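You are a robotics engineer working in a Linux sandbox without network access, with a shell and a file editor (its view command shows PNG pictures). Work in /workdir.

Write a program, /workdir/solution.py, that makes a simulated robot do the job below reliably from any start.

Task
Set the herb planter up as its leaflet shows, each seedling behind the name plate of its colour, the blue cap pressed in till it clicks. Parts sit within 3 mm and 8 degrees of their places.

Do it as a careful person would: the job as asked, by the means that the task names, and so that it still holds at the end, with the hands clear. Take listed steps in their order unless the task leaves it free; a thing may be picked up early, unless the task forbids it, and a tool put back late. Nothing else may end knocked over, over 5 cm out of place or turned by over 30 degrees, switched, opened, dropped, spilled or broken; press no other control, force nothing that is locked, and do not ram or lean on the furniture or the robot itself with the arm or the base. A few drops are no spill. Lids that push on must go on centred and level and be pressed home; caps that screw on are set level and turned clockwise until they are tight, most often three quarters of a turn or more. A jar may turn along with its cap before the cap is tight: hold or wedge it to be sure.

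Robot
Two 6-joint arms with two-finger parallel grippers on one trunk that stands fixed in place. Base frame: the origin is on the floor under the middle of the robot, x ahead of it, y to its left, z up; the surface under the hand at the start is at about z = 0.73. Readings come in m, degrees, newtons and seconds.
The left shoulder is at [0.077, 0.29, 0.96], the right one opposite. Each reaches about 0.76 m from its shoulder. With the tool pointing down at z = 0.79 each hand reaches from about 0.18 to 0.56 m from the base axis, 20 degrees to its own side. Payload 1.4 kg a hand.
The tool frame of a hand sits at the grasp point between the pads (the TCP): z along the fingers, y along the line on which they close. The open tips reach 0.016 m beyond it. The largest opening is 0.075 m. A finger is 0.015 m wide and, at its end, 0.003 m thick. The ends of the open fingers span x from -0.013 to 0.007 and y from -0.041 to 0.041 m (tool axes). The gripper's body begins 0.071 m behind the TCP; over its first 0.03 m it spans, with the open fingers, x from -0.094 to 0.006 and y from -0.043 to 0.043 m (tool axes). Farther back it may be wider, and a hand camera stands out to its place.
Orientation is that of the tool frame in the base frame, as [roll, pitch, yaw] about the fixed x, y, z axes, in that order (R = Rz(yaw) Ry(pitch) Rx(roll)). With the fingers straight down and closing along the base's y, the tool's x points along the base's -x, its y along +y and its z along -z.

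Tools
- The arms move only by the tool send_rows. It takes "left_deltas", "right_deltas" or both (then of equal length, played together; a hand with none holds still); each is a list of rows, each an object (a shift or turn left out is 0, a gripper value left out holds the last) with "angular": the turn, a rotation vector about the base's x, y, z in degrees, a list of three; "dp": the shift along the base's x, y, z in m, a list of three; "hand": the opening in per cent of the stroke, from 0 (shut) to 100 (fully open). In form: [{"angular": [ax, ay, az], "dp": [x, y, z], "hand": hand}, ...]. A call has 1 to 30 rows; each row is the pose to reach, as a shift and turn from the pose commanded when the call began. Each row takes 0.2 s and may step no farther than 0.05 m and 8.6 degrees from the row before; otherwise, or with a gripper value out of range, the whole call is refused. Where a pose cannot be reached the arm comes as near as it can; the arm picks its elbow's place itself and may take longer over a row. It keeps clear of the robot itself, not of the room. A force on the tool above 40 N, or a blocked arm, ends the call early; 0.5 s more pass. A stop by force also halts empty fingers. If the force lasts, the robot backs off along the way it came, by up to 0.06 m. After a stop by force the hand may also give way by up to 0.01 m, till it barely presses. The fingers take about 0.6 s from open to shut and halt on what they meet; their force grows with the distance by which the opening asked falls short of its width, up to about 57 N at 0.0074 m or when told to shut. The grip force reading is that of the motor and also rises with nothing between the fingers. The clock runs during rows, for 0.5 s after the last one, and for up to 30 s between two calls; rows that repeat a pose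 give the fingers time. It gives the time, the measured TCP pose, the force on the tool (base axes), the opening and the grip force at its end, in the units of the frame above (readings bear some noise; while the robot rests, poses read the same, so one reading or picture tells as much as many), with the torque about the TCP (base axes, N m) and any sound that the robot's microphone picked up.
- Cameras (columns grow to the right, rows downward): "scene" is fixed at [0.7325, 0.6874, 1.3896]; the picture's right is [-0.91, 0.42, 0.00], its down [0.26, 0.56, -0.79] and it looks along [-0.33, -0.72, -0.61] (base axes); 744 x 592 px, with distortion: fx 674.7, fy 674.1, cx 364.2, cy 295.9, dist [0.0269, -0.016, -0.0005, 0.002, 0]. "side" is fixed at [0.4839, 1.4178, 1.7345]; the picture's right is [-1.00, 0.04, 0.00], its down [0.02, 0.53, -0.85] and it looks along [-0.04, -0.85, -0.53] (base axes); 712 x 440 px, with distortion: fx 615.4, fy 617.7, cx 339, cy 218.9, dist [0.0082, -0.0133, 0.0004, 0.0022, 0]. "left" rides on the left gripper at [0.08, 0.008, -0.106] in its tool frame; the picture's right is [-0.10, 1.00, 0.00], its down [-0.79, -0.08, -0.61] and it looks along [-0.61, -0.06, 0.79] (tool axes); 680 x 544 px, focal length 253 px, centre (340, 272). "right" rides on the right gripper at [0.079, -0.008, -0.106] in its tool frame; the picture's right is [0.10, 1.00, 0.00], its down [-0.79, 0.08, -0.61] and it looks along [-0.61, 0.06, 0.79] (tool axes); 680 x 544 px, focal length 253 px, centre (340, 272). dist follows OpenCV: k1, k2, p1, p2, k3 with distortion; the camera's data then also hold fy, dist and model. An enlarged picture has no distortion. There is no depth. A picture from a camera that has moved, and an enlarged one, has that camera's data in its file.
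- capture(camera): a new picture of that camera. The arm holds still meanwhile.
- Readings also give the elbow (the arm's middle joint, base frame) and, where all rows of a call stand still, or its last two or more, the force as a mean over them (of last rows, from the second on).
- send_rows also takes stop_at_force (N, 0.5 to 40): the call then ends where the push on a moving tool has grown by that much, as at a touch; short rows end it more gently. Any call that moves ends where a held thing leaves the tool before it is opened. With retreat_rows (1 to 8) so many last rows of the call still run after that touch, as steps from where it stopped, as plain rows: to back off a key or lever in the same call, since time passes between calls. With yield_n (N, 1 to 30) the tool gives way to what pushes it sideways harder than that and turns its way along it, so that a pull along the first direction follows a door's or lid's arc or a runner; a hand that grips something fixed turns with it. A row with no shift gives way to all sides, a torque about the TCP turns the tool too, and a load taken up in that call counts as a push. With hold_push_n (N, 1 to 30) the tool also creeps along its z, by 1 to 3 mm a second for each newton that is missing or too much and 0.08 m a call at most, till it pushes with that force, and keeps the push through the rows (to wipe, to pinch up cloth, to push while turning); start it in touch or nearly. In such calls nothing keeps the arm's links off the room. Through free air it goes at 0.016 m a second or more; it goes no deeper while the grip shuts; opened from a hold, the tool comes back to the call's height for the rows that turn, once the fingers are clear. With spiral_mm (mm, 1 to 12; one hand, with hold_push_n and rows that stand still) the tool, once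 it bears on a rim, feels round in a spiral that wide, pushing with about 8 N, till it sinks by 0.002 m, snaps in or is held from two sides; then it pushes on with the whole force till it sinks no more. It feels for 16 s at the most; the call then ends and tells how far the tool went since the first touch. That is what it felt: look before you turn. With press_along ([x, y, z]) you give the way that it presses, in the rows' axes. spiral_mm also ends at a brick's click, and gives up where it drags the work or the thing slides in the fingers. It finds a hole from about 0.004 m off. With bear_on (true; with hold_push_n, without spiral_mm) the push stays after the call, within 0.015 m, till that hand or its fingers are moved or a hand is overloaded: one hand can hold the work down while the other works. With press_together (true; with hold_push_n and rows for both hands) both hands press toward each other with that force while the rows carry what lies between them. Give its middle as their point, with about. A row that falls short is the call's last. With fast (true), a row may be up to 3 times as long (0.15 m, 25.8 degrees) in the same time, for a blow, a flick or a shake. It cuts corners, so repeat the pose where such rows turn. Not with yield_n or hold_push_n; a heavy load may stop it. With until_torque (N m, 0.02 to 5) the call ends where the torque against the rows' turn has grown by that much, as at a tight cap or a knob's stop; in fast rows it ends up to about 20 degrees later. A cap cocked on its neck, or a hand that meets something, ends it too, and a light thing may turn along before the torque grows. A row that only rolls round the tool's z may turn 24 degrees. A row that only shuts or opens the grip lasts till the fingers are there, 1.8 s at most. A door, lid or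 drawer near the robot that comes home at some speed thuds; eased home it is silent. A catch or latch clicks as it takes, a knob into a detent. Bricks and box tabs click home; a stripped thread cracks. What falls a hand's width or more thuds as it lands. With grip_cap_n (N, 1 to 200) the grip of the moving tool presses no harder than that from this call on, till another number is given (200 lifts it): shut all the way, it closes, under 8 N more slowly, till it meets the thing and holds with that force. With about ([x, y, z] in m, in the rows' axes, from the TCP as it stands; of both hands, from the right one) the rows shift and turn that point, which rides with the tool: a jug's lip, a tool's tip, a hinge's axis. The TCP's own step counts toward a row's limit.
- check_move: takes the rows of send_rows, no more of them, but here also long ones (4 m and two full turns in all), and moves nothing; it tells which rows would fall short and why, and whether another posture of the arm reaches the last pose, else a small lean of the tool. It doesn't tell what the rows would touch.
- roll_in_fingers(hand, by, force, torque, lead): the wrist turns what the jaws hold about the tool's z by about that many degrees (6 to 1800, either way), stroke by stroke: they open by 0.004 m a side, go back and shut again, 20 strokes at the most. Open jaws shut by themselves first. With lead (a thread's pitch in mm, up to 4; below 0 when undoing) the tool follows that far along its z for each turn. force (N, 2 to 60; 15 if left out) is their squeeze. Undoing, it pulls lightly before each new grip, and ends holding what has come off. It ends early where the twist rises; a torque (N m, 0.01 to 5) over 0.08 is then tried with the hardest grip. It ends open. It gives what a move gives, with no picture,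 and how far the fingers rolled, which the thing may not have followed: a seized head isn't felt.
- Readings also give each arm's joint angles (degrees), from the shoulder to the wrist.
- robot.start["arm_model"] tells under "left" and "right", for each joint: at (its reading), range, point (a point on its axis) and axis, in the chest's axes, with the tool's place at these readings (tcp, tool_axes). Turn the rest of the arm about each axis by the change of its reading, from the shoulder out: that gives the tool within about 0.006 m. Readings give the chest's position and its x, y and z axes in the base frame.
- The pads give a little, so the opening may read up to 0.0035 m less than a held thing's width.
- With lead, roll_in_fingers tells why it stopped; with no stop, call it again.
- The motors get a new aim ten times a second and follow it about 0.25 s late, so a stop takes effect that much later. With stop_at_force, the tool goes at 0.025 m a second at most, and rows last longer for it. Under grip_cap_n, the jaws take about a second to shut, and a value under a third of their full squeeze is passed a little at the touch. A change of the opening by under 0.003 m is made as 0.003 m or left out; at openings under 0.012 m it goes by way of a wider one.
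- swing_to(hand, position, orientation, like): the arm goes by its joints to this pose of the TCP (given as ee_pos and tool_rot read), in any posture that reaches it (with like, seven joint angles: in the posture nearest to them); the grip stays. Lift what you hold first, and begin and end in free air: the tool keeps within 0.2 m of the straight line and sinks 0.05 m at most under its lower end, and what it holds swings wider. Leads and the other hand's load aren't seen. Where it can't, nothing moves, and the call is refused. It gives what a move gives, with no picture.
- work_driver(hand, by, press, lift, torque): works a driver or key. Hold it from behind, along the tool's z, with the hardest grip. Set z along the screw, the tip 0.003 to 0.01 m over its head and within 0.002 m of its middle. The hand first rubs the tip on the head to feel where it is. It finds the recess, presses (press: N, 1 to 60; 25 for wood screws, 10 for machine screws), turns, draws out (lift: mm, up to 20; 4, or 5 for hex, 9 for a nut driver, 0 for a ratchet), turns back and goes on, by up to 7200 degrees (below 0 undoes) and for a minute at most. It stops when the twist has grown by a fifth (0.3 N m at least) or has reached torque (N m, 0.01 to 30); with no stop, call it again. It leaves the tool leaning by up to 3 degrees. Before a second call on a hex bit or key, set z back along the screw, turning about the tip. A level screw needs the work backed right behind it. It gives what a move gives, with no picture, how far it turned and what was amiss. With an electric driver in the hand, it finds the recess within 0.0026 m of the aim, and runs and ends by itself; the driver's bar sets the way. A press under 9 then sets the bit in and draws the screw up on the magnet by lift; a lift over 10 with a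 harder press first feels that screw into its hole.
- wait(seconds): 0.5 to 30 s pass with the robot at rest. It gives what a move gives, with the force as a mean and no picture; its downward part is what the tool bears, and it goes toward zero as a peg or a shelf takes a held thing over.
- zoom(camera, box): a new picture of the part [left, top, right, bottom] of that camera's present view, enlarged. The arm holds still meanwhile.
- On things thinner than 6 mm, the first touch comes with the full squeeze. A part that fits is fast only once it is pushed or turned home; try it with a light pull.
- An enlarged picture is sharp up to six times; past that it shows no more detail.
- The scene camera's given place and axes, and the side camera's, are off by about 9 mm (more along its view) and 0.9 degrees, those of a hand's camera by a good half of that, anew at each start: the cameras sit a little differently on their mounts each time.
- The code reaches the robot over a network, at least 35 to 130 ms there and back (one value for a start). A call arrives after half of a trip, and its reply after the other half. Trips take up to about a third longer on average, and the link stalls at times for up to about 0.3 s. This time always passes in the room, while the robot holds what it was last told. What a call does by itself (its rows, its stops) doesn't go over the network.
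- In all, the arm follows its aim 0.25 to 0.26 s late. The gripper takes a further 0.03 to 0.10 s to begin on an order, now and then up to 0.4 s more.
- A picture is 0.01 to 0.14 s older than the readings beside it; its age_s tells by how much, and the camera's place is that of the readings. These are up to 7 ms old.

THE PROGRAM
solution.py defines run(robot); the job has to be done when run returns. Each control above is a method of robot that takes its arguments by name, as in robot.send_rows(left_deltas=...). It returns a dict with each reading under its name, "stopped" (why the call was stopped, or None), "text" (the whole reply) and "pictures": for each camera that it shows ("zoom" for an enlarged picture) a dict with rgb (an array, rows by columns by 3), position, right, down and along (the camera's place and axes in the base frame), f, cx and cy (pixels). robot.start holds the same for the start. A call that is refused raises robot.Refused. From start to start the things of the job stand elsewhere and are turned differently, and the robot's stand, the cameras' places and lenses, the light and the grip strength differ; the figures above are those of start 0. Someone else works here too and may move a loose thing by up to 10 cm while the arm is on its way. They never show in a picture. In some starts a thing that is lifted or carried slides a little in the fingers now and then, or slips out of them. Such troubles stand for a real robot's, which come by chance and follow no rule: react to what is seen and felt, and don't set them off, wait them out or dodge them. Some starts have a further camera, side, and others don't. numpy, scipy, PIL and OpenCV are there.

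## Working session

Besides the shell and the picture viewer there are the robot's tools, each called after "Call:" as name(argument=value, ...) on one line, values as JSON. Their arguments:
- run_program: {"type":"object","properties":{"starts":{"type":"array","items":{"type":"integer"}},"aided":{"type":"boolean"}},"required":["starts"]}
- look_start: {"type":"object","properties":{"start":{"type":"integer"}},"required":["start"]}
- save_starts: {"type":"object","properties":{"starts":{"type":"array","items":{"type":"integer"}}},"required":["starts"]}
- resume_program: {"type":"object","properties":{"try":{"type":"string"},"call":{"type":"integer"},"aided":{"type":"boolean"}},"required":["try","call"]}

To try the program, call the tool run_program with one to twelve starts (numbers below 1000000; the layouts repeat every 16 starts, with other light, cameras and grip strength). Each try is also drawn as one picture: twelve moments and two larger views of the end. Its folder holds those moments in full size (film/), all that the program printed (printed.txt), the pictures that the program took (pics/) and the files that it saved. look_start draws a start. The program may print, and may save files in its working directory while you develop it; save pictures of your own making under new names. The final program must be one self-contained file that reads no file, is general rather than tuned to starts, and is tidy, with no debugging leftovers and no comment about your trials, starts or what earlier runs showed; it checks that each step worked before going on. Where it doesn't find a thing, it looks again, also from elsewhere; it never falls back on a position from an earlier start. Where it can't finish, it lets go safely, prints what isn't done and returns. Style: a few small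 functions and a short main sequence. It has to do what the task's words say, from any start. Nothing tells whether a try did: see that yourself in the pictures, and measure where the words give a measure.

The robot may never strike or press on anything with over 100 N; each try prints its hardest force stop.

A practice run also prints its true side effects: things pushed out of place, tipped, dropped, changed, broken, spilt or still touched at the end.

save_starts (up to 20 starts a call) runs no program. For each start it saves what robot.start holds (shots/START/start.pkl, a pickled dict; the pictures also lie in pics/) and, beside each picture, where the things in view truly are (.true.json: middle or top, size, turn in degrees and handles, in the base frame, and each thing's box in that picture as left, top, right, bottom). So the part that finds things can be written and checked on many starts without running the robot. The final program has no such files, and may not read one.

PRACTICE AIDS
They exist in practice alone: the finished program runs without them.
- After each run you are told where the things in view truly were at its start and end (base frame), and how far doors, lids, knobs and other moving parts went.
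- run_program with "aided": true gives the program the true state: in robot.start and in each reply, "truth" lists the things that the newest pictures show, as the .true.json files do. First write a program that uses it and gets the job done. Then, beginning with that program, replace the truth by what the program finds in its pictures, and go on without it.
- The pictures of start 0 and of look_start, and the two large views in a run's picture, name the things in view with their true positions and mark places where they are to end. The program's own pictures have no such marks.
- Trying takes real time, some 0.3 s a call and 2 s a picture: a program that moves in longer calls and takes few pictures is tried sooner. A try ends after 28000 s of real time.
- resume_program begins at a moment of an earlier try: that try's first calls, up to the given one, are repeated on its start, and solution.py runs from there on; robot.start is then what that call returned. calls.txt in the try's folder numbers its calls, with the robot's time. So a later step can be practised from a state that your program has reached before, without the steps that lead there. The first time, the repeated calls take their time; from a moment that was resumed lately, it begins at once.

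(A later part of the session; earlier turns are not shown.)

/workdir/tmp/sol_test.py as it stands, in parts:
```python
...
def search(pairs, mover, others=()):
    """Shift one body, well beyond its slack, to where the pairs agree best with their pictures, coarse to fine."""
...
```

```bash
cd /workdir/runs; cat > ../tmp/plates.py <<'E'
import sys,re,glob
for f in sorted(glob.glob(f'/workdir/runs/{sys.argv[1]}_*/log.txt')):
    out=[];on=False;last=None
    for l in open(f):
        l=re.sub(r'^\[\d+ \d+s\] ','',l.strip())
        if re.match(r'\w+ plate (left|right)',l): on=True; out.append('\n  '+l.split()[0][:2]+l.split()[2][0]+':')
        elif l.startswith('lid '): on=False
        if not on: continue
        v=lambda: [float(x) for x in re.search(r'\[([^\]]*)\]',l).group(1).split()]
        if l.startswith('hover'): last=v()
        elif l.startswith('press') or l.startswith('slid'):
            if last: out.append(f' H({last[0]:.1f},{last[1]:.1f})'); last=None
            x=v(); out.append(f' {x[0]:.0f}/{x[1]:.1f}/z{x[2]:.0f}')
        elif l.startswith('TROUBLE'): out.append(' T')
    print(f.split('/')[-2],''.join(out))
E
python3 ../tmp/plates.py 024 | cut -c1-330
```

```text
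024_start100 
  bar: H(-0.9,-0.5) -3/0.0/z8 1/-0.6/z7 5/-0.6/z3
  chr: H(-0.4,0.9) -2/0.4/z11 -2/0.1/z7 1/-0.5/z7 3/-0.9/z6 H(0.1,0.2) -2/0.1/z8 2/-0.8/z8 4/-1.0/z4
  thr: H(1.0,0.2) -1/0.2/z7 3/-0.7/z6 5/-1.2/z3
024_start102 
  bal: H(-0.3,0.2) 3/0.6/z7 0/-0.6/z7 -2/-0.8/z5
  chl: H(0.5,-0.8) 2/0.3/z7 -0/-0.3/z7 -2/-0.6/z4
  thr: H(0.3,-0.4) 2/0.0/z7 2/-0.1/z7 2/-0.5/z6 1/-0.9/z4
024_start103 
  bal: H(0.2,0.1) -1/0.3/z7 1/-0.8/z7 3/-1.0/z3
  chl: H(0.9,0.3) -1/0.5/z5 2/-1.1/z2
  thr: H(-0.2,0.1) 2/0.3/z7 -0/-0.5/z7 -2/-0.9/z3
024_start105 
  bal: H(1.1,-0.2) -1/-0.4/z11 -1/-0.2/z11 -1/-0.4/z11 -0/-0.4/z11 H(-0.7,-0.5) -1/-0.5/z10 -1/-0.3/z10 -0/-0.5/z10 0/-0.4/z10 H(-0.5,0.3) -2/0.2/z10 -2/-1.2/z10 -2/0.3/z10 -2/-1.4/z10 T H(-0.1,-0.6) -2/-0.6/z10 -2/-1.3/z10 -2/-0.9/z10 -1/-0.9/z10 H(1.3,0.7) -1/0.4/z10 -1/-0.9/z10 -1/0.4/z10 -1/-1.1/z10 H(-0.9,0.8) -3/0.9/z10 -3
  chl: H(0.5,0.1) -1/0.3/z8 0/-0.2/z5 1/-1.0/z3
  thl: H(0.4,-0.9) -3/-1.3/z11 -4/-1.4/z11 -5/-1.2/z11 -5/-1.4/z11 H(-0.4,0.4) -3/0.6/z12 -3/-1.2/z12 -4/0.1/z12 -4/-1.0/z12 H(-0.4,0.3) -2/0.4/z8 -3/-0.1/z7 -2/-1.0/z6 -0/-2.1/z5 T H(-0.9,-0.1) -2/0.2/z7 -3/-1.3/z7 -2/-1.4/z6 0/-2.1/z5 H(-0.7,0.4) -3/0.5/z7 -2/-0.1/z6 -2/-1.2/z5 -0/-1.4/z4
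024_start106 
  bal: H(2.3,0.1) 0/0.1/z1
  chl: H(-0.2,-0.3) -1/-0.2/z7 -1/-1.0/z7 -0/-2.2/z6 2/-2.3/z3
  thl: H(-0.9,0.6) -4/0.8/z12 -5/-1.4/z7 -5/-2.3/z7 -5/-2.6/z5 H(-2.0,-1.1) -3/-0.5/z7 -3/-1.9/z6 -3/-3.0/z6 -2/-2.9/z4
024_start108 
  bal: H(-0.2,-0.5) -2/-0.6/z8 -2/-0.5/z7 -0/-1.8/z7 1/-1.5/z6 H(0.4,0.3) -3/0.4/z8 -2/-0.5/z8 -1/-1.4/z7 1/-1.7/z6 H(-0.2,0.6) -2/0.7/z12 -3/-1.2/z8 -2/-1.3/z7 -1/-1.5/z6 T H(0.4,0.9) -2/1.3/z13 -2/-0.7/z13 -3/0.8/z13 -3/-0.5/z12 H(0.6,0.3) -1/0.3/z7 -0/-0.9/z7 0/-1.5/z6 2/-1.5/z4
  chr: H(-0.2,0.2) -2/0.2/z7 3/0.1/z6 4/-0.2/z2
  thl: H(0.2,0.1) -3/0.3/z7 -2/0.0/z7 -2/-1.5/z6 1/-1.4/z5 H(0.9,-0.7) -1/0.1/z7 -1/-0.3/z7 -0/-1.6/z6 2/-2.0/z3
024_start110 
  bal: H(-0.9,-0.4) -3/-0.4/z8 -3/-1.6/z7 -2/-2.4/z6 -1/-2.2/z5 H(0.3,-0.0) -2/-0.3/z8 -2/-2.1/z7 -1/-2.2/z6 0/-2.4/z5 H(-0.4,0.9) -3/0.9/z13 -4/-0.6/z8 -3/-1.5/z8 -3/-1.6/z6 T H(0.2,-0.3) -1/0.9/z3
  chl: H(-0.2,-0.3) -3/-0.3/z8 -2/-1.6/z7 -1/-2.4/z6 1/-2.8/z5 H(0.7,0.5) -1/0.4/z3
  thl: H(1.0,0.3) -2/0.6/z6 -2/-1.5/z5 -2/-2.6/z4
024_start111 
  bal: H(0.6,-0.6) 5/-0.4/z12 6/-1.2/z13 6/-1.5/z12 7/-1.9/z12 H(0.5,-0.7) 5/0.5/z6 3/0.1/z6 1/-0.8/z5 -3/-1.0/z4
  chl: H(0.4,0.6) 3/0.4/z7 1/-0.2/z7 -2/-0.3/z3
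  thr: H(-0.3,0.3) 2/0.5/z7 2/0.2/z6 1/-0.0/z6 -1/-0.4/z5
024_start96 
  bal: H(0.3,1.1) 3/0.3/z7 1/-0.5/z7 -2/-1.0/z3
  chl: H(1.0,0.2) 3/-0.2/z7 1/-0.9/z7 -2/-1.0/z3
  thr: H(0.9,-0.5) 3/-0.2/z7 3/-0.4/z7 3/-0.5/z6 1/-0.1/z5 H(-0.6,0.5) 2/0.8/z8 3/0.6/z7 2/0.1/z6 1/-0.1/z4
024_start97 
  bal: H(-0.2,0.2) -2/0.3/z8 -2/-0.5/z7 -1/-1.4/z6 -0/-1.8/z5 H(0.7,0.1) -2/0.2/z7 -2/-0.7/z7 -2/-1.8/z6 -1/-2.1/z5 H(1.7,-0.8) -1/-0.4/z7 -1/-1.3/z7 -1/-2.0/z6 0/-2.3/z5 T H(-0.6,-0.1) -3/0.5/z8 -3/-1.1/z7 -2/-1.6/z6 -1/-1.4/z5 H(0.3,0.7) -2/0.8/z7 -2/-0.9/z7 -2/-1.6/z6 -1/-1.7/z6 H(1.0,0.4) -2/0.5/z8 -1/-1.2/z7 -1/-1.6/z6 0/-1
  chl: H(-1.1,-0.4) -3/-0.4/z8 -3/-0.7/z8 -2/-2.0/z6 0/-2.3/z5 H(1.0,-0.1) -2/0.1/z7 -2/-0.9/z7 -0/-2.0/z6 2/-2.4/z4
  thl: H(-0.0,-0.0) -2/0.1/z7 -3/-0.3/z6 -3/-1.1/z5 -2/-2.4/z4
024_start98 
  bal: H(1.0,1.1) 4/0.5/z6 2/-0.8/z6 -0/-1.0/z6 -3/-0.9/z3
  chl: H(0.3,-0.2) 2/0.6/z7 -0/-0.3/z7 -2/-0.6/z3
  thr: H(0.7,0.7) 2/0.5/z7 3/-0.3/z7 2/-0.0/z6 2/-0.8/z5 H(1.1,0.2) 2/0.1/z7 2/0.6/z7 2/-0.7/z6 1/-0.6/z5 H(0.5,0.1) 3/-0.0/z7 3/0.1/z6 3/-0.7/z6 2/-0.8/z5 T H(-0.3,-0.7) 2/-1.2/z12 2/1.5/z7 2/0.4/z7 2/-1.1/z6 H(-0.0,0.1) 1/0.1/z7 2/-0.5/z7 1/-0.3/z6 -0/-0.4/z5
024_start99 
  bal: H(-0.1,1.2) -3/1.3/z13 -3/-0.3/z8 -3/-1.2/z7 -3/-1.5/z6 H(-1.2,-1.8) -3/-1.8/z13 -6/-2.8/z13 -7/-2.6/z12 -9/-2.8/z12 H(-0.0,0.9) -3/0.7/z13 -3/-0.8/z7 -3/-1.4/z6 -3/-1.6/z5
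  chl: H(-0.1,-0.8) -2/0.1/z7 -1/-1.9/z7 -0/-2.2/z6 1/-2.3/z3
  thl: H(-0.5,0.8) -2/0.5/z6 -3/-1.3/z6 -3/-1.8/z5
```

```bash
cd /workdir/runs; grep -h "  ! " 024_start*/log.txt | cut -c1-200 | sed 's/^\[[0-9]* [0-9]*s\]//' | sed 's/[0-9.]\+/N/g' | sort | uniq -c | sort -rn | head; grep "press 30" 024_start*/log.txt | cut -c1-210; echo; grep -v " find \|--- call\|refind\|moving" 024_start102/log.txt | awk '/\] cap (left|right)/{p=1} /\] dipstick (left|right)/{p=0} p' | cut -c1-200 | head -24
```

```text
    504    ! None stops so far: N, the hardest at N N []
      4    ! stopped in row N (right hand): the force on the tool passed its limit at N N (the readings are from after the stop); the commanded pose is now the measured one stops so far: N, the hard
      4    ! stopped in row N (right hand): the force on the tool passed its limit at N N (the readings are from after the stop); the commanded pose is now the measured one stops so far: N, the har
      1    ! stopped in row N (left hand): the held thing left the tool; the commanded pose is now the measured one stopped in row N (left hand): the held thing left the tool; the commanded pose is n
      1    ! None right hand out of reach, approached as far as the arm can: row N (row N: the arm would meet the robot's body; short by N m and N degrees) []
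      1    ! None left hand out of reach, approached as far as the arm can: row N (row N: the arm can't take that pose from this posture; short by N m and N degrees) []
024_start100/log.txt:[39 879s] press 30 {} [-1.6  0.1 -9.1 -0.  -0.4 -0. ] [-9.7, -4.7, 30.5] 
024_start102/log.txt:[52 937s] press 30 {} [-4.7  1.3 -6.6  1.1  1.8  0. ] [-5.0, 12.8, 28.7] heard: snap | stops so far: 2, the hardest at 44 N
024_start103/log.txt:[43 915s] press 30 {} [-3.3  0.6 -5.9  0.4  0.5  0. ] [-2.9, -1.8, 28.1] heard: snap
024_start105/log.txt:[64 1678s] press 30 {} [ 3.9 -0.2 -3.6  1.2 -3.5 -0. ] [-5.4, -2.7, 27.0] 
024_start105/log.txt:[68 1755s] press 30 {} [-1.3  0.9 -8.2 -0.2  0.1 -0. ] [-6.1, -3.9, 28.4] heard: snap
024_start106/log.txt:[48 1048s] press 30 {} [ -0.9   0.4 -11.6   0.2  -0.1  -0. ] [-15.9, -7.5, 27.8] 
024_start108/log.txt:[43 1147s] press 30 {} [-1.6 -0.4 -8.7  0.1  0.1  0. ] [-7.4, -4.6, 29.1] 
024_start110/log.txt:[54 1179s] press 30 {} [ -1.   -0.6 -12.3  -0.1  -0.   -0. ] [-14.5, -7.1, 28.6] 
024_start111/log.txt:[41 865s] press 30 {} [ 0.7  1.6 -9.6  0.6  0.2 -0. ] [-12.2, 13.8, 31.4] 
024_start96/log.txt:[36 722s] press 30 {} [-11.9 -13.7  -1.   -3.4   3.3   0. ] [-9.3, 10.3, 24.1] 
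024_start97/log.txt:[58 1326s] press 30 {} [ -1.8  -0.8 -10.2   0.1   0.1   0. ] [-14.0, -6.2, 28.5] heard: snap
024_start98/log.txt:[45 1025s] press 30 {} [-2.1  5.1 -6.8  1.8  2.5 -0. ] [-7.7, 12.0, 28.5] heard: snap
024_start99/log.txt:[40 877s] press 30 {} [-0.4 -0.6 -9.7  0.1 -0.1  0. ] [-13.6, -5.2, 29.8] heard: snap

[26 515s] cap right final width 27 [ 51.2 378.7 -68.5 205.   -8.3  11.9] [ 42.2 448.2  -4.4 192.4  19.7 -65.7]
[27 525s] pick 0.88 [-1.4  1.2 45.1  0.2 -0.8 -0.1] [ 1.1 -2.8 -3.5 -2.5  1.7  3.5]
[28 534s] pick 0.89 [-4.2 -1.6 11.9 -1.   1.2 -0.6] [ 1.  -2.4 -2.1 -2.5  1.6  3.5]
[29 540s] pick 0.88 [-2.8 -3.9 11.7 -2.   1.  -0.1] [ 1.  -2.1 -0.5 -2.6  1.7  3.5]
[30 555s] pick 0.82 [-2.4  8.   2.8  1.7  0.9 -0.1] [ 1.2 -1.4 -0.2 -2.8  2.1  3.6]
[30 559s] TROUBLE the fingers missed the cap
[31 583s] cap right final width 27 [ 50.6 365.5 -70.9 204.8  -6.6  11.5] [ 43.5 449.2  -6.6 192.   20.5 -64.4]
[32 596s] pick 0.91 [-2.   7.8 40.1  0.2 -2.2  0.6] [ 1.2 -2.7 -2.7 -2.5  1.6  3.4]
[33 611s] pick 0.79 [-2.7  1.7 12.6  0.   1.9  0. ] [ 1.1 -2.1 -2.3 -2.7  1.6  3. ]
[34 621s] pick 0.74 [-1.2  1.3  7.4 -0.2  0.8  0.1] [ 1.2 -1.8 -1.1 -3.   1.7  3. ]
[34 625s]   ! stopped in row 7 (right hand): the force on the tool passed its limit at 44 N (the readings are from after the stop); the commanded pose is now the measured one stops so far: 1, the hard
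[35 631s] pick 0.93 [-3.2 -0.9 12.8 -0.1  0.4 -0.3] [ 1.1 -2.  -2.3 -2.8  1.5  3. ]
[35 634s]   ! None stops so far: 1, the hardest at 44 N []
[35 634s] TROUBLE the fingers missed the cap
[35 636s]   ! None stops so far: 1, the hardest at 44 N []
[35 638s]   ! None stops so far: 1, the hardest at 44 N []
[35 641s]   ! None stops so far: 1, the hardest at 44 N []
[35 645s]   ! None stops so far: 1, the hardest at 44 N []
[36 658s] cap right final width 27 [ 54.3 369.  -70.6 205.2  -3.2   3.9] [ 43.6 448.7  -6.4 191.9  20.6 -64.3]
[36 664s]   ! None stops so far: 1, the hardest at 44 N []
[37 671s] pick 0.96 [-2.1  6.3 39.8  0.2 -2.6  0.6] [ 1.2 -2.2 -3.6 -2.5  1.8  3.4]
[37 674s]   ! None stops so far: 1, the hardest at 44 N []
[38 682s] pick 0.86 [-0.3 -1.8  9.6 -1.2  0.2  0.2] [ 1.1 -2.3 -2.7 -2.6  1.7  3.3]
[38 686s]   ! None stops so far: 1, the hardest at 44 N []
```

```bash
cd /workdir/runs; for s in 96 100 105 106 110 111; do echo "== $s"; grep -v " find \|--- call\|refind\|moving\|! None stops" 024_start$s/log.txt | awk '/\] cap (left|right)/{p=1} /\] dipstick (left|right)/{p=0} p' | grep "press\|lower\|placed\|cap \|!" | sed 's/stops so far.*//' | cut -c1-200 | tail -9; done
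```

```text
== 96
[32 625s] cap left final width 27 [-58.3 409.8 -56.1 164.5  42.1  65.2] [-49.4 435.4   7.8 133.9  -2.2  -3.5]
[36 717s] press 4 {} [-0.9 -0.5 -0.5 -0.1  0.1  0. ] [-4.6, 5.9, 8.6] heard: snap
[36 722s] press 30 {} [-11.9 -13.7  -1.   -3.4   3.3   0. ] [-9.3, 10.3, 24.1] 
[36 722s] lower 0.00 [ 11.  -11.5  -1.7  -3.7  -3.    0.4]
[37 741s] placed [ 98.  98.  99. 105. 106.] [ 0.   0.1  0.1  0.2  0.  -0. ]
== 100
[34 767s] cap right final width 27 [  2.4 444.  -37.7 151.3  -8.6 -19.1] [ 23.9 521.7  26.4 149.    2.2  -0.4]
[39 873s] press 4 {} [-0.2  0.7 -0.8 -0.1 -0.4  0. ] [-8.2, -2.8, 5.5] heard: snap
[39 879s] press 30 {} [-1.6  0.1 -9.1 -0.  -0.4 -0. ] [-9.7, -4.7, 30.5] 
[39 879s] lower 1.00 [ -1.8   0.1 -10.1  -0.   -0.4   0.3]
[40 901s] placed [91. 97. nan 91. 92.] [ 0.   0.1 -0.  -0.2  0.7  0. ]
== 105
[59 1530s] cap right final width 27 [ 12.7 427.3 -35.2 158.7  -0.1   4.5] [ 31.9 521.2  28.5 158.5  -2.2   0.2]
[64 1628s] press 4 {} [ 3.1  0.9  5.9  0.4 -0.6  0. ] [-6.3, -3.1, 3.5] 
[64 1673s] press 6 {'spiral_mm': 4} [ 5.  -0.5  4.4  1.1 -3.4 -0. ] [3.4, 2.8, 8.2] the right tool went since the first touch: [0.001, 0.0004, -0.0007]
[64 1678s] press 30 {} [ 3.9 -0.2 -3.6  1.2 -3.5 -0. ] [-5.4, -2.7, 27.0] 
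[68 1751s] press 4 {} [ 1.   1.  -0.3 -0.2  0.  -0. ] [-0.1, -0.8, 8.6] 
[68 1755s] press 30 {} [-1.3  0.9 -8.2 -0.2  0.1 -0. ] [-6.1, -3.9, 28.4] heard: snap
[68 1755s] lower 1.00 [-1.5  0.4 -9.2 -0.2  0.  -0.2]
[69 1769s] placed [ 96.  97.  97.  95. 102.] [-0.1  0.1  0.1 -0.   0.6  0. ]
== 106
[41 911s] cap right final width 27 [  9.2 472.  -42.5 144.5   0.2  -2.7] [ 30.5 536.5  21.6 144.4   5.6   4.9]
[48 1043s] press 4 {} [ 0.2  0.7 -2.4  0.3 -0.2 -0. ] [-1.7, -0.3, 9.0] heard: snap
[48 1048s] press 30 {} [ -0.9   0.4 -11.6   0.2  -0.1  -0. ] [-15.9, -7.5, 27.8] 
[48 1048s] lower 0.00 [ -1.    0.1 -11.6   0.3  -0.1   0.3]
[49 1066s] placed [ 98.  98.  89.  83. 100.] [-0.1  0.1  0.   0.1  0.6  0. ]
== 110
[47 1062s] cap right final width 27 [  5.8 455.4 -39.  144.3  -9.3 -11.2] [ 29.2 530.4  24.9 142.8   4.3   7.9]
[54 1174s] press 4 {} [ 0.4 -0.2 -2.9  0.  -0.2 -0. ] [-2.5, -0.6, 8.6] heard: snap
[54 1179s] press 30 {} [ -1.   -0.6 -12.3  -0.1  -0.   -0. ] [-14.5, -7.1, 28.6] 
[54 1179s] lower 0.00 [ -1.   -0.6 -12.3  -0.1  -0.    0.2]
[54 1181s]   ! stopped in row 1 (right hand): the force on the tool passed its limit at 40 N (the readings are from after the stop); the commanded pose is now the measured one 
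[55 1193s] placed [102. 105.  95. 106.  99.] [-0.1  0.1  0.  -0.3  0.4  0. ]
== 111
[30 649s] cap right final width 27 [ 54.  319.9 -45.3 190.2   2.7 -17.3] [ 39.4 443.5  18.4 185.4   9.  -55.7]
[33 696s]   ! None right hand out of reach, approached as far as the arm can: row 2 (row 2: the arm would meet the robot's body; short by 0.008 m and 1.0 degrees) []
[35 734s] cap left final width 27 [-63.  389.1 -49.8 141.9  14.   15.9] [-48.1 454.1  14.2 140.1   0.2  -0.3]
[41 861s] press 4 {} [ 0.6 -0.1 -0.7  0.2  0.2 -0. ] [-1.8, 3.0, 7.2] heard: snap
[41 865s] press 30 {} [ 0.7  1.6 -9.6  0.6  0.2 -0. ] [-12.2, 13.8, 31.4] 
[41 865s] lower 0.00 [-0.1  1.5 -9.5  0.4  0.5  0.1]
[42 886s] placed [102.  94.  97. 106. 101.] [-0.   0.2  0.1  0.5  0.2  0. ]
```

```bash
cd /workdir/runs; for s in 98 99 100 108; do echo "== $s"; grep -v " find \|--- call\|refind\|moving\|! None stops" 024_start$s/log.txt | grep -B5 "does not see" | sed 's/stops so far.*//' | cut -c1-150 | head -22; done
```

```text
== 98
[55 1188s] pick 0.96 [-0.3  1.6  0.1  0.1  0.7 -0.2] [ 0.4  6.2 -3.3  1.6 -0.2  6.4]
[55 1195s] held 47.70 0.20 [ 0.   0.6  0.  -1.2  0.   0.7]
[55 1226s] register left False 2 10 [ 3.7 -1.1 -0.8 -0.1 -0.2  0.2]
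[55 1226s] register left False 2 10 [ 3.7 -1.2 -0.8 -0.2 -0.2  0.2]
[55 1226s] register left False 2 10 [ 3.6 -0.8 -0.8 -0.1 -0.1  0.2]
[55 1226s] TROUBLE the hand's camera does not see what it should
[56 1281s] register left False 2 11 [ 4.2  8.  -1.3 -0.6  0.3  0.9]
[56 1281s] register left False 2 11 [ 4.2  8.  -1.3 -0.6  0.3  1. ]
[56 1281s] register left False 3 11 [ 4.7  5.4 -0.  -0.6  0.4  0.2]
[56 1281s] TROUBLE the hand's camera does not see what it should
== 99
[67 1349s] placed [97. 83. 79. 88. 95.] [-0.2 -0.1  0.2  0.   0.  -0. ]
[67 1350s] basil seedling right final width 32 [ 13.6 579.5 -39.7 131.1  -9.4  -5.6] [ 44.6 480.5  -1.3 130.4  -4.   -1. ]
[67 1366s] register right False 1 4 [-0.1  0.7  4.9 -1.2  1.4 -1.2]
[67 1366s] register right False 1 4 [ 0.   1.   4.9 -1.   1.3 -1. ]
[67 1366s] register right False 1 4 [ 0.6 -0.   4.1 -1.4  1.1 -1.1]
[67 1366s] TROUBLE the hand's camera does not see what it should
== 100
[74 1499s] placed [79. 94. 78. 69. 66.] [ 1.2 -0.5  1.5 -0.6  0.2  0. ]
[74 1500s] chives seedling right final width 32 [  6.1 578.8 -37.7 129.9 -21.8 -18.8] [ 33.8 426.1   1.3 125.7   0.1  -1. ]
[74 1510s] register right False 0 4 [-2.5 -0.4  1.5 -0.1 -0.5  0.4]
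[74 1510s] register right False 1 4 [-2.4 -0.4  1.6  0.7 -0.4  0.7]
[74 1510s] register right False 1 4 [-2.4 -0.5  0.8 -0.2 -0.7  0.3]
[74 1510s] TROUBLE the hand's camera does not see what it should
[75 1530s] chives seedling right final width 32 [  6.5 576.6 -42.4 130.5 -21.8 -18.5] [ 34.3 425.2  -2.4 126.6   0.2  -0.8]
[75 1542s] register right False 2 5 [ 1.5  6.1  4.1 -0.1 -0.2  0.8]
[75 1542s] register right False 2 5 [ 1.6  6.2  4.6 -0.2  0.1  0.8]
[75 1543s] register right False 1 5 [ 1.8  5.9  3.8 -0.2 -0.2  0.8]
[75 1543s] TROUBLE the hand's camera does not see what it should
[76 1559s] chives seedling right final width 32 [  6.5 576.2 -42.5 130.3 -21.8 -18.3] [ 34.3 424.8  -2.6 126.5   0.3  -0.7]
[76 1571s] register right False 2 5 [ 1.8  6.4  4.5 -0.2  0.3  0.8]
[76 1571s] register right False 2 5 [ 1.7  6.5  4.2 -0.2  0.2  0.7]
[76 1571s] register right False 2 5 [ 2.   6.2  3.8 -0.3  0.2  0.7]
[76 1571s] TROUBLE the hand's camera does not see what it should
[77 1592s] chives seedling right final width 32 [  6.6 575.9 -42.3 130.3 -21.7 -18.2] [ 34.4 424.5  -2.4 126.5   0.4  -0.7]
[77 1603s] register right False 1 5 [ 1.4  8.   4.7 -0.5  0.3  0.6]
[77 1603s] register right False 2 5 [ 1.3  7.9  4.7 -0.1  0.2  0.8]
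[77 1603s] register right False 2 5 [ 1.6  7.3  3.5 -0.1 -0.1  0.8]
[77 1603s] TROUBLE the hand's camera does not see what it should
--
== 108
[75 1688s] placed [79. 74. 87. 99. 89.] [ 0.7 -1.6  2.  -1.7 -1.   0. ]
[75 1688s] chives seedling right final width 32 [ 20.6 538.8 -19.6 146.9  -1.9  -5. ] [ 43.9 470.5  19.3 146.9  -2.6  -5.3]
[75 1702s] register right False 1 6 [2.9 5.1 1.  0.3 0.6 0.1]
[75 1702s] register right False 0 6 [3.  4.1 0.2 0.5 0.2 0.3]
[75 1703s] register right False 2 6 [ 2.8  4.6 -0.1  0.4  0.2  0.1]
[75 1703s] TROUBLE the hand's camera does not see what it should
```

```bash
cd /workdir/runs; ls 024_start100/pics | wc -l; ls 024_start100/pics | tail -5; ls 024_start100 | tr '\n' ' ' | cut -c1-300; echo; grep -- "--- call" 024_start100/log.txt | tail -9;  grep -- "--- call" 024_start98/log.txt | tail -9; head -5 024_start100/calls.txt | cut -c1-200
```

```text
774
794_zoom.png
795_zoom.json
795_zoom.png
798_zoom.json
798_zoom.png
calls.txt cp145.pkl cp18.pkl cp191.pkl cp221.pkl cp273.pkl cp324.pkl cp384.pkl cp442.pkl cp492.pkl cp544.pkl cp589.pkl cp604.pkl cp617.pkl cp630.pkl cp644.pkl cp684.pkl cp69.pkl cp697.pkl cp744.pkl film film.png log.txt o001.jpg o002.jpg o003.jpg o004.jpg o005.jpg o006.jpg o007.jpg o008.jpg o009.jpg

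[68 1410s] --- call 544 cup 3
[74 1499s] --- call 589 basil seedling
[75 1530s] --- call 604 chives seedling
[76 1559s] --- call 617 chives seedling
[77 1591s] --- call 630 chives seedling
[78 1622s] --- call 644 chives seedling
[84 1699s] --- call 684 chives seedling
[85 1726s] --- call 697 thyme seedling
[91 1801s] --- call 744 thyme seedling
[53 1163s] --- call 442 dipstick
[56 1256s] --- call 477 cup 1
[57 1309s] --- call 494 cup 1
[60 1387s] --- call 522 cup 1
[65 1483s] --- call 561 cup 2
[70 1575s] --- call 600 cup 3
[75 1670s] --- call 641 basil seedling
[82 1785s] --- call 695 chives seedling
[87 1859s] --- call 734 thyme seedling
1 1.4 s send_rows
2 1.5 s zoom
3 2.9 s send_rows
4 3.0 s zoom
5 4.7 s send_rows
```

```bash
cd /workdir/runs; sed -n 585,604p 024_start100/calls.txt | tr '\n' ';'; echo; ls 024_start100/pics | grep png | sed -n 278,292p | tr '\n' ' '; python3 - <<'E'
import glob,re
for run,call in (('024_start100',596),('024_start98',470),('024_start108',0)):
    L=[l.split() for l in open(f'/workdir/runs/{run}/calls.txt')]
    P=sorted(glob.glob(f'/workdir/runs/{run}/pics/*.png'))
    print(len(L),sum(l[3] in('zoom','capture') for l in L),len(P),P[-1],P[4])
E
```

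```text
585 617.8 s capture;586 617.9 s zoom;587 617.9 s zoom;588 618.0 s zoom;589 618.0 s zoom;590 623.1 s send_rows;591 624.1 s wait;592 625.2 s wait;593 625.2 s capture;594 625.3 s zoom;595 626.9 s send_rows;596 628.0 s send_rows;597 629.8 s send_rows;598 633.5 s send_rows;599 633.6 s zoom;600 633.6 s zoom;601 634.7 s wait;602 634.7 s zoom;603 635.8 s wait;604 635.9 s zoom;
582_zoom.png 583_zoom.png 584_zoom.png 585_zoom.png 589_right.png 590_zoom.png 595_right.png 596_zoom.png 599_zoom.png 604_right.png 605_zoom.png 606_zoom.png 607_zoom.png 608_zoom.png 611_right.png 751 383 387 /workdir/runs/024_start100/pics/798_zoom.png /workdir/runs/024_start100/pics/002_zoom.png
740 380 384 /workdir/runs/024_start98/pics/790_zoom.png /workdir/runs/024_start98/pics/002_zoom.png
748 378 382 /workdir/runs/024_start108/pics/798_zoom.png /workdir/runs/024_start108/pics/002_zoom.png
```

```bash
cd /workdir/tmp; cat > picof.py <<'E'
import glob,sys,cv2,numpy as np
def picof(run,call):
    L=[l.split() for l in open(f'/workdir/runs/{run}/calls.txt')]
    P=[p for p in sorted(glob.glob(f'/workdir/runs/{run}/pics/*.png')) if not p.split('/')[-1].startswith('000')]
    C=[int(l[0]) for l in L if l[3] in ('zoom','capture')]
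    return P[min(k for k,c in enumerate(C) if c>=call)]
def capture_before(run,call):
    L=[l.split() for l in open(f'/workdir/runs/{run}/calls.txt')]
    return max(int(l[0]) for l in L if l[3]=='capture' and int(l[0])<=call)
if __name__=='__main__':
    ims=[]
    for a in sys.argv[2:]:
        run,call=a.split(':'); p=picof(run,int(call)); print(p); im=cv2.imread(p)[:544,:680]; ims.append(cv2.copyMakeBorder((255*(im/255.)**.7).astype(np.uint8),0,544-im.shape[0],0,680-im.shape[1],0))
    cv2.imwrite(sys.argv[1],np.hstack(ims))
E
sed -n 455,477p ../runs/024_start98/calls.txt | tr '\n' ';'; python3 picof.py v.jpg 024_start100:593 024_start98:462
```

```text
455 519.8 s wait;456 520.0 s zoom;457 522.0 s send_rows;458 524.3 s send_rows;459 525.4 s wait;460 526.5 s wait;461 526.7 s capture;462 528.5 s wait;463 529.6 s wait;464 529.8 s capture;465 529.9 s zoom;466 530.4 s zoom;467 530.6 s zoom;468 530.8 s zoom;469 533.9 s send_rows;470 534.9 s send_rows;471 538.6 s send_rows;472 538.7 s zoom;473 538.8 s zoom;474 539.9 s wait;475 540.1 s zoom;476 541.2 s wait;477 541.3 s zoom;/workdir/runs/024_start100/pics/636_right.png
/workdir/runs/024_start98/pics/506_left.png
```

View /workdir/tmp/v.jpg

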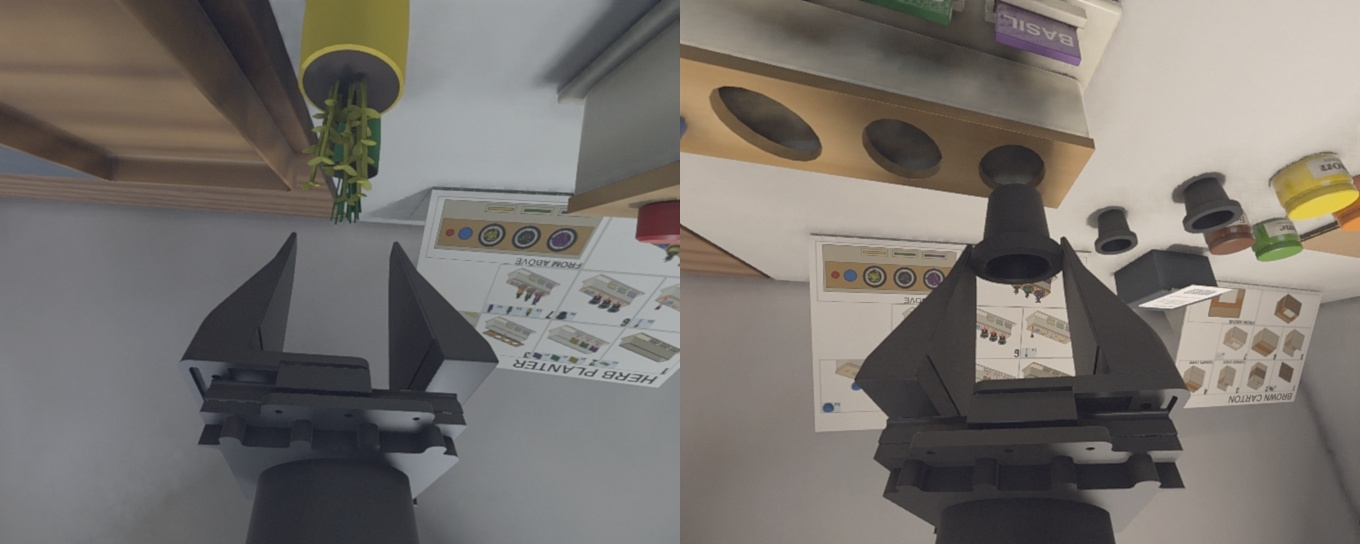

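```bash
cd /workdir/runs; grep -v " find \|--- call\|moving\|! None stops" 024_start110/log.txt | awk '/\] basil seedling (left|right|draw)/{p=1} p' | sed 's/stops so far.*//' | cut -c1-150 | head -14; echo; grep -v " find \|--- call\|moving\|! None stops" 024_start108/log.txt | grep -B7 "missed\|cup 2 is not" | cut -c1-150;  grep -v " find \|--- call\|moving\|! None stops" 024_start103/log.txt | grep -B7 "missed" | cut -c1-150; grep -v " find \|--- call\|moving\|! None stops" 024_start111/log.txt | grep -B7 "missed" | cut -c1-150
```

```text
[77 1599s] basil seedling right final width 32 [ 18.6 563.7 -23.3 133.4 -11.8  -9. ] [ 45.7 481.6  16.  132.1  -1.2   1.9]
[77 1608s] refind basil seedling 0.00 0.00 [0. 0. 0. 0. 0. 0.]
[78 1608s] pick nan [-0.1  3.2 47.1  0.3  0.8 -0.5] [-0.5  6.4 -6.5  2.1 -1.5 -3.5]
[78 1608s] TROUBLE the basil seedling is not where it was
[79 1629s] basil seedling right final width 32 [ 17.8 560.8 -27.1 133.8 -12.2  -9.6] [ 44.9 480.3  12.8 133.1  -1.5   1.3]
[79 1643s] refind basil seedling 0.00 0.00 [0. 0. 0. 0. 0. 0.]
[80 1643s] pick nan [-1.   0.  43.5  0.2 -0.   0.2] [-0.3  7.8 -5.6  2.2 -1.3 -3.6]
[80 1643s] TROUBLE the basil seedling is not where it was
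[81 1662s] basil seedling right final width 32 [ 17.8 560.8 -27.6 133.7 -12.2  -9.5] [ 44.9 480.4  12.3 133.   -1.4   1.3]
[81 1673s] register right False 2 6 [ 4.  -1.3  1.1 -0.   0.2  0.2]
[81 1673s] register right False 2 6 [ 4.  -1.7  1.   0.   0.2  0.3]
[81 1674s] register right False 2 6 [ 4.  -1.2  1.   0.   0.2  0.2]
[81 1674s] TROUBLE the hand's camera does not see what it should
[82 1691s] basil seedling right final width 32 [ 17.8 561.2 -27.6 133.8 -12.2  -9.5] [ 45.  481.   12.4 133.2  -1.4   1.3]

[53 1328s] refind cup 1 0.73 0.71 [-0.1 -0.1  0.1 -0.1  0.1 -1.9]
[54 1329s] hover [-0.6  1.7 -1.1  0.4  0.9  0.1] 1.06 [69. 68. 87. 59. 80.] [-0.3  0.6 -0.6  0.6  0.4 -0.1]
[54 1336s] lower 9.00 [-1.1  0.5 -0.5  0.2  0.3  0.2]
[55 1352s] placed [100.  88.  70.  72.  86.] [-0.4  0.3  0.1 -0.  -0.  -0. ]
[55 1354s] cup 2 left final width 51.40 [-25.9 289.6  -5.1 168.2  -0.9  -1.6] [-32.9 452.9  29.7 168.5   2.   15.2]
[55 1365s] refind cup 2 0.19 0.20 [ 2.4 -1.4  0.   0.  -0.   0. ]
[56 1366s] pick 0.21 [-1.   2.7 50.2 -0.1  0.7 -0.5] [ 1.8  3.2 -2.8  2.   1.3  1.4]
[56 1366s] TROUBLE the cup 2 is not where it was
--
[81 1788s] hover [ 0.6 -0.4  2.1  0.1  0.1  0.1] 0.94 [105. 101. 100. 106.  78.] [-1.   1.2  2.   0.5  1.  -0.6]
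[81 1792s] lower 6.00 [0.  1.6 1.2 0.  0.  0.2]
[82 1799s] placed [74. 77. 71. 70. 66.] [ 2.9 -0.3  1.7  0.  -2.9 -0. ]
[82 1800s] chives seedling left final width 32 [-31.8 444.5  37.1 168.   -8.7 -30.8] [-31.9 450.8  35.1 168.3  -0.4   4.3]
[83 1809s] pick 0.75 [-2.7  6.5 43.9 -0.6  0.2 -0.6] [ 1.4  1.  -3.8  1.7  1.1  1.3]
[83 1814s] refind chives seedling 0.62 0.87 [-1.2  0.5  0.5 -0.2  0.6  0.1]
[84 1814s] pick 0.78 [ 1.3 -1.5 -1.1  1.8 -1.4 -0.1] [ 1.4  1.1 -4.   1.7  1.   1.3]
[84 1817s] TROUBLE the fingers missed the chives seedling
[18 461s] lower 0.00 [ 0.9 -6.6  2.4  8.5  0.   0. ]
[19 473s] placed [ 83. 104. 102. 101.  76.] [ 0.2 -0.  -0.   0.3 -0.1  0. ]
[19 484s] lid right rest width 22 [ 17.  566.6 -40.1 153.7   8.4  16.3] [ 27.6 532.9  14.7 166.7 -28.4 -57.6]
[20 502s] pick 1.01 [-12.5 -11.8  50.7  -0.8   0.3  -0.5] [  1.4 -11.9  -0.2  -2.8   1.8   0.5]
[21 509s] pick 1.01 [-5.5 -3.1 -0.3  0.  -0.2  0.4] [  1.4 -11.4   0.3  -3.    1.7   0.3]
[22 517s] pick 1.01 [-8.4 -2.7 -1.9 -0.4  0.4 -0.3] [  1.4 -11.3  -0.1  -2.9   1.7   0.3]
[23 522s] pick 0.99 [-0.8 -1.   2.9  0.4 -0.5  0.9] [  1.4 -10.9   0.   -3.1   1.7   0.3]
[23 524s] TROUBLE the fingers missed the lid
[31 661s] pick 0.89 [ 0.8  0.6 49.4  0.5 -0.9  0. ] [ 0.1 -0.1 -4.9  0.5  1.4 -0.2]
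[31 680s] refind cap 0.40 0.69 [-2.8 -1.6 -0.   0.   0.  -0. ]
[32 681s] pick 0.86 [11.5  0.4  7.  -0.9 -2.3 -0.5] [-0.1  1.8 -4.7  0.7  1.3 -0.8]
[32 692s] refind cap 0.53 0.72 [-0.9 -2.  -0.  -0.  -0.   0. ]
[33 693s] pick 0.72 [11.1  4.7  2.3 -0.4 -2.6 -0.6] [-0.2  3.  -4.8  0.8  1.2 -0.9]
[33 696s]   ! None right hand out of reach, approached as far as the arm can: row 2 (row 2: the arm would meet the robot's body; short by 0.008 m and 
[34 701s] pick 0.73 [11.6  5.6  2.1  0.1 -2.8 -0.4] [-0.3  3.1 -4.6  0.7  1.1 -0.9]
[34 704s] TROUBLE the fingers missed the cap
```

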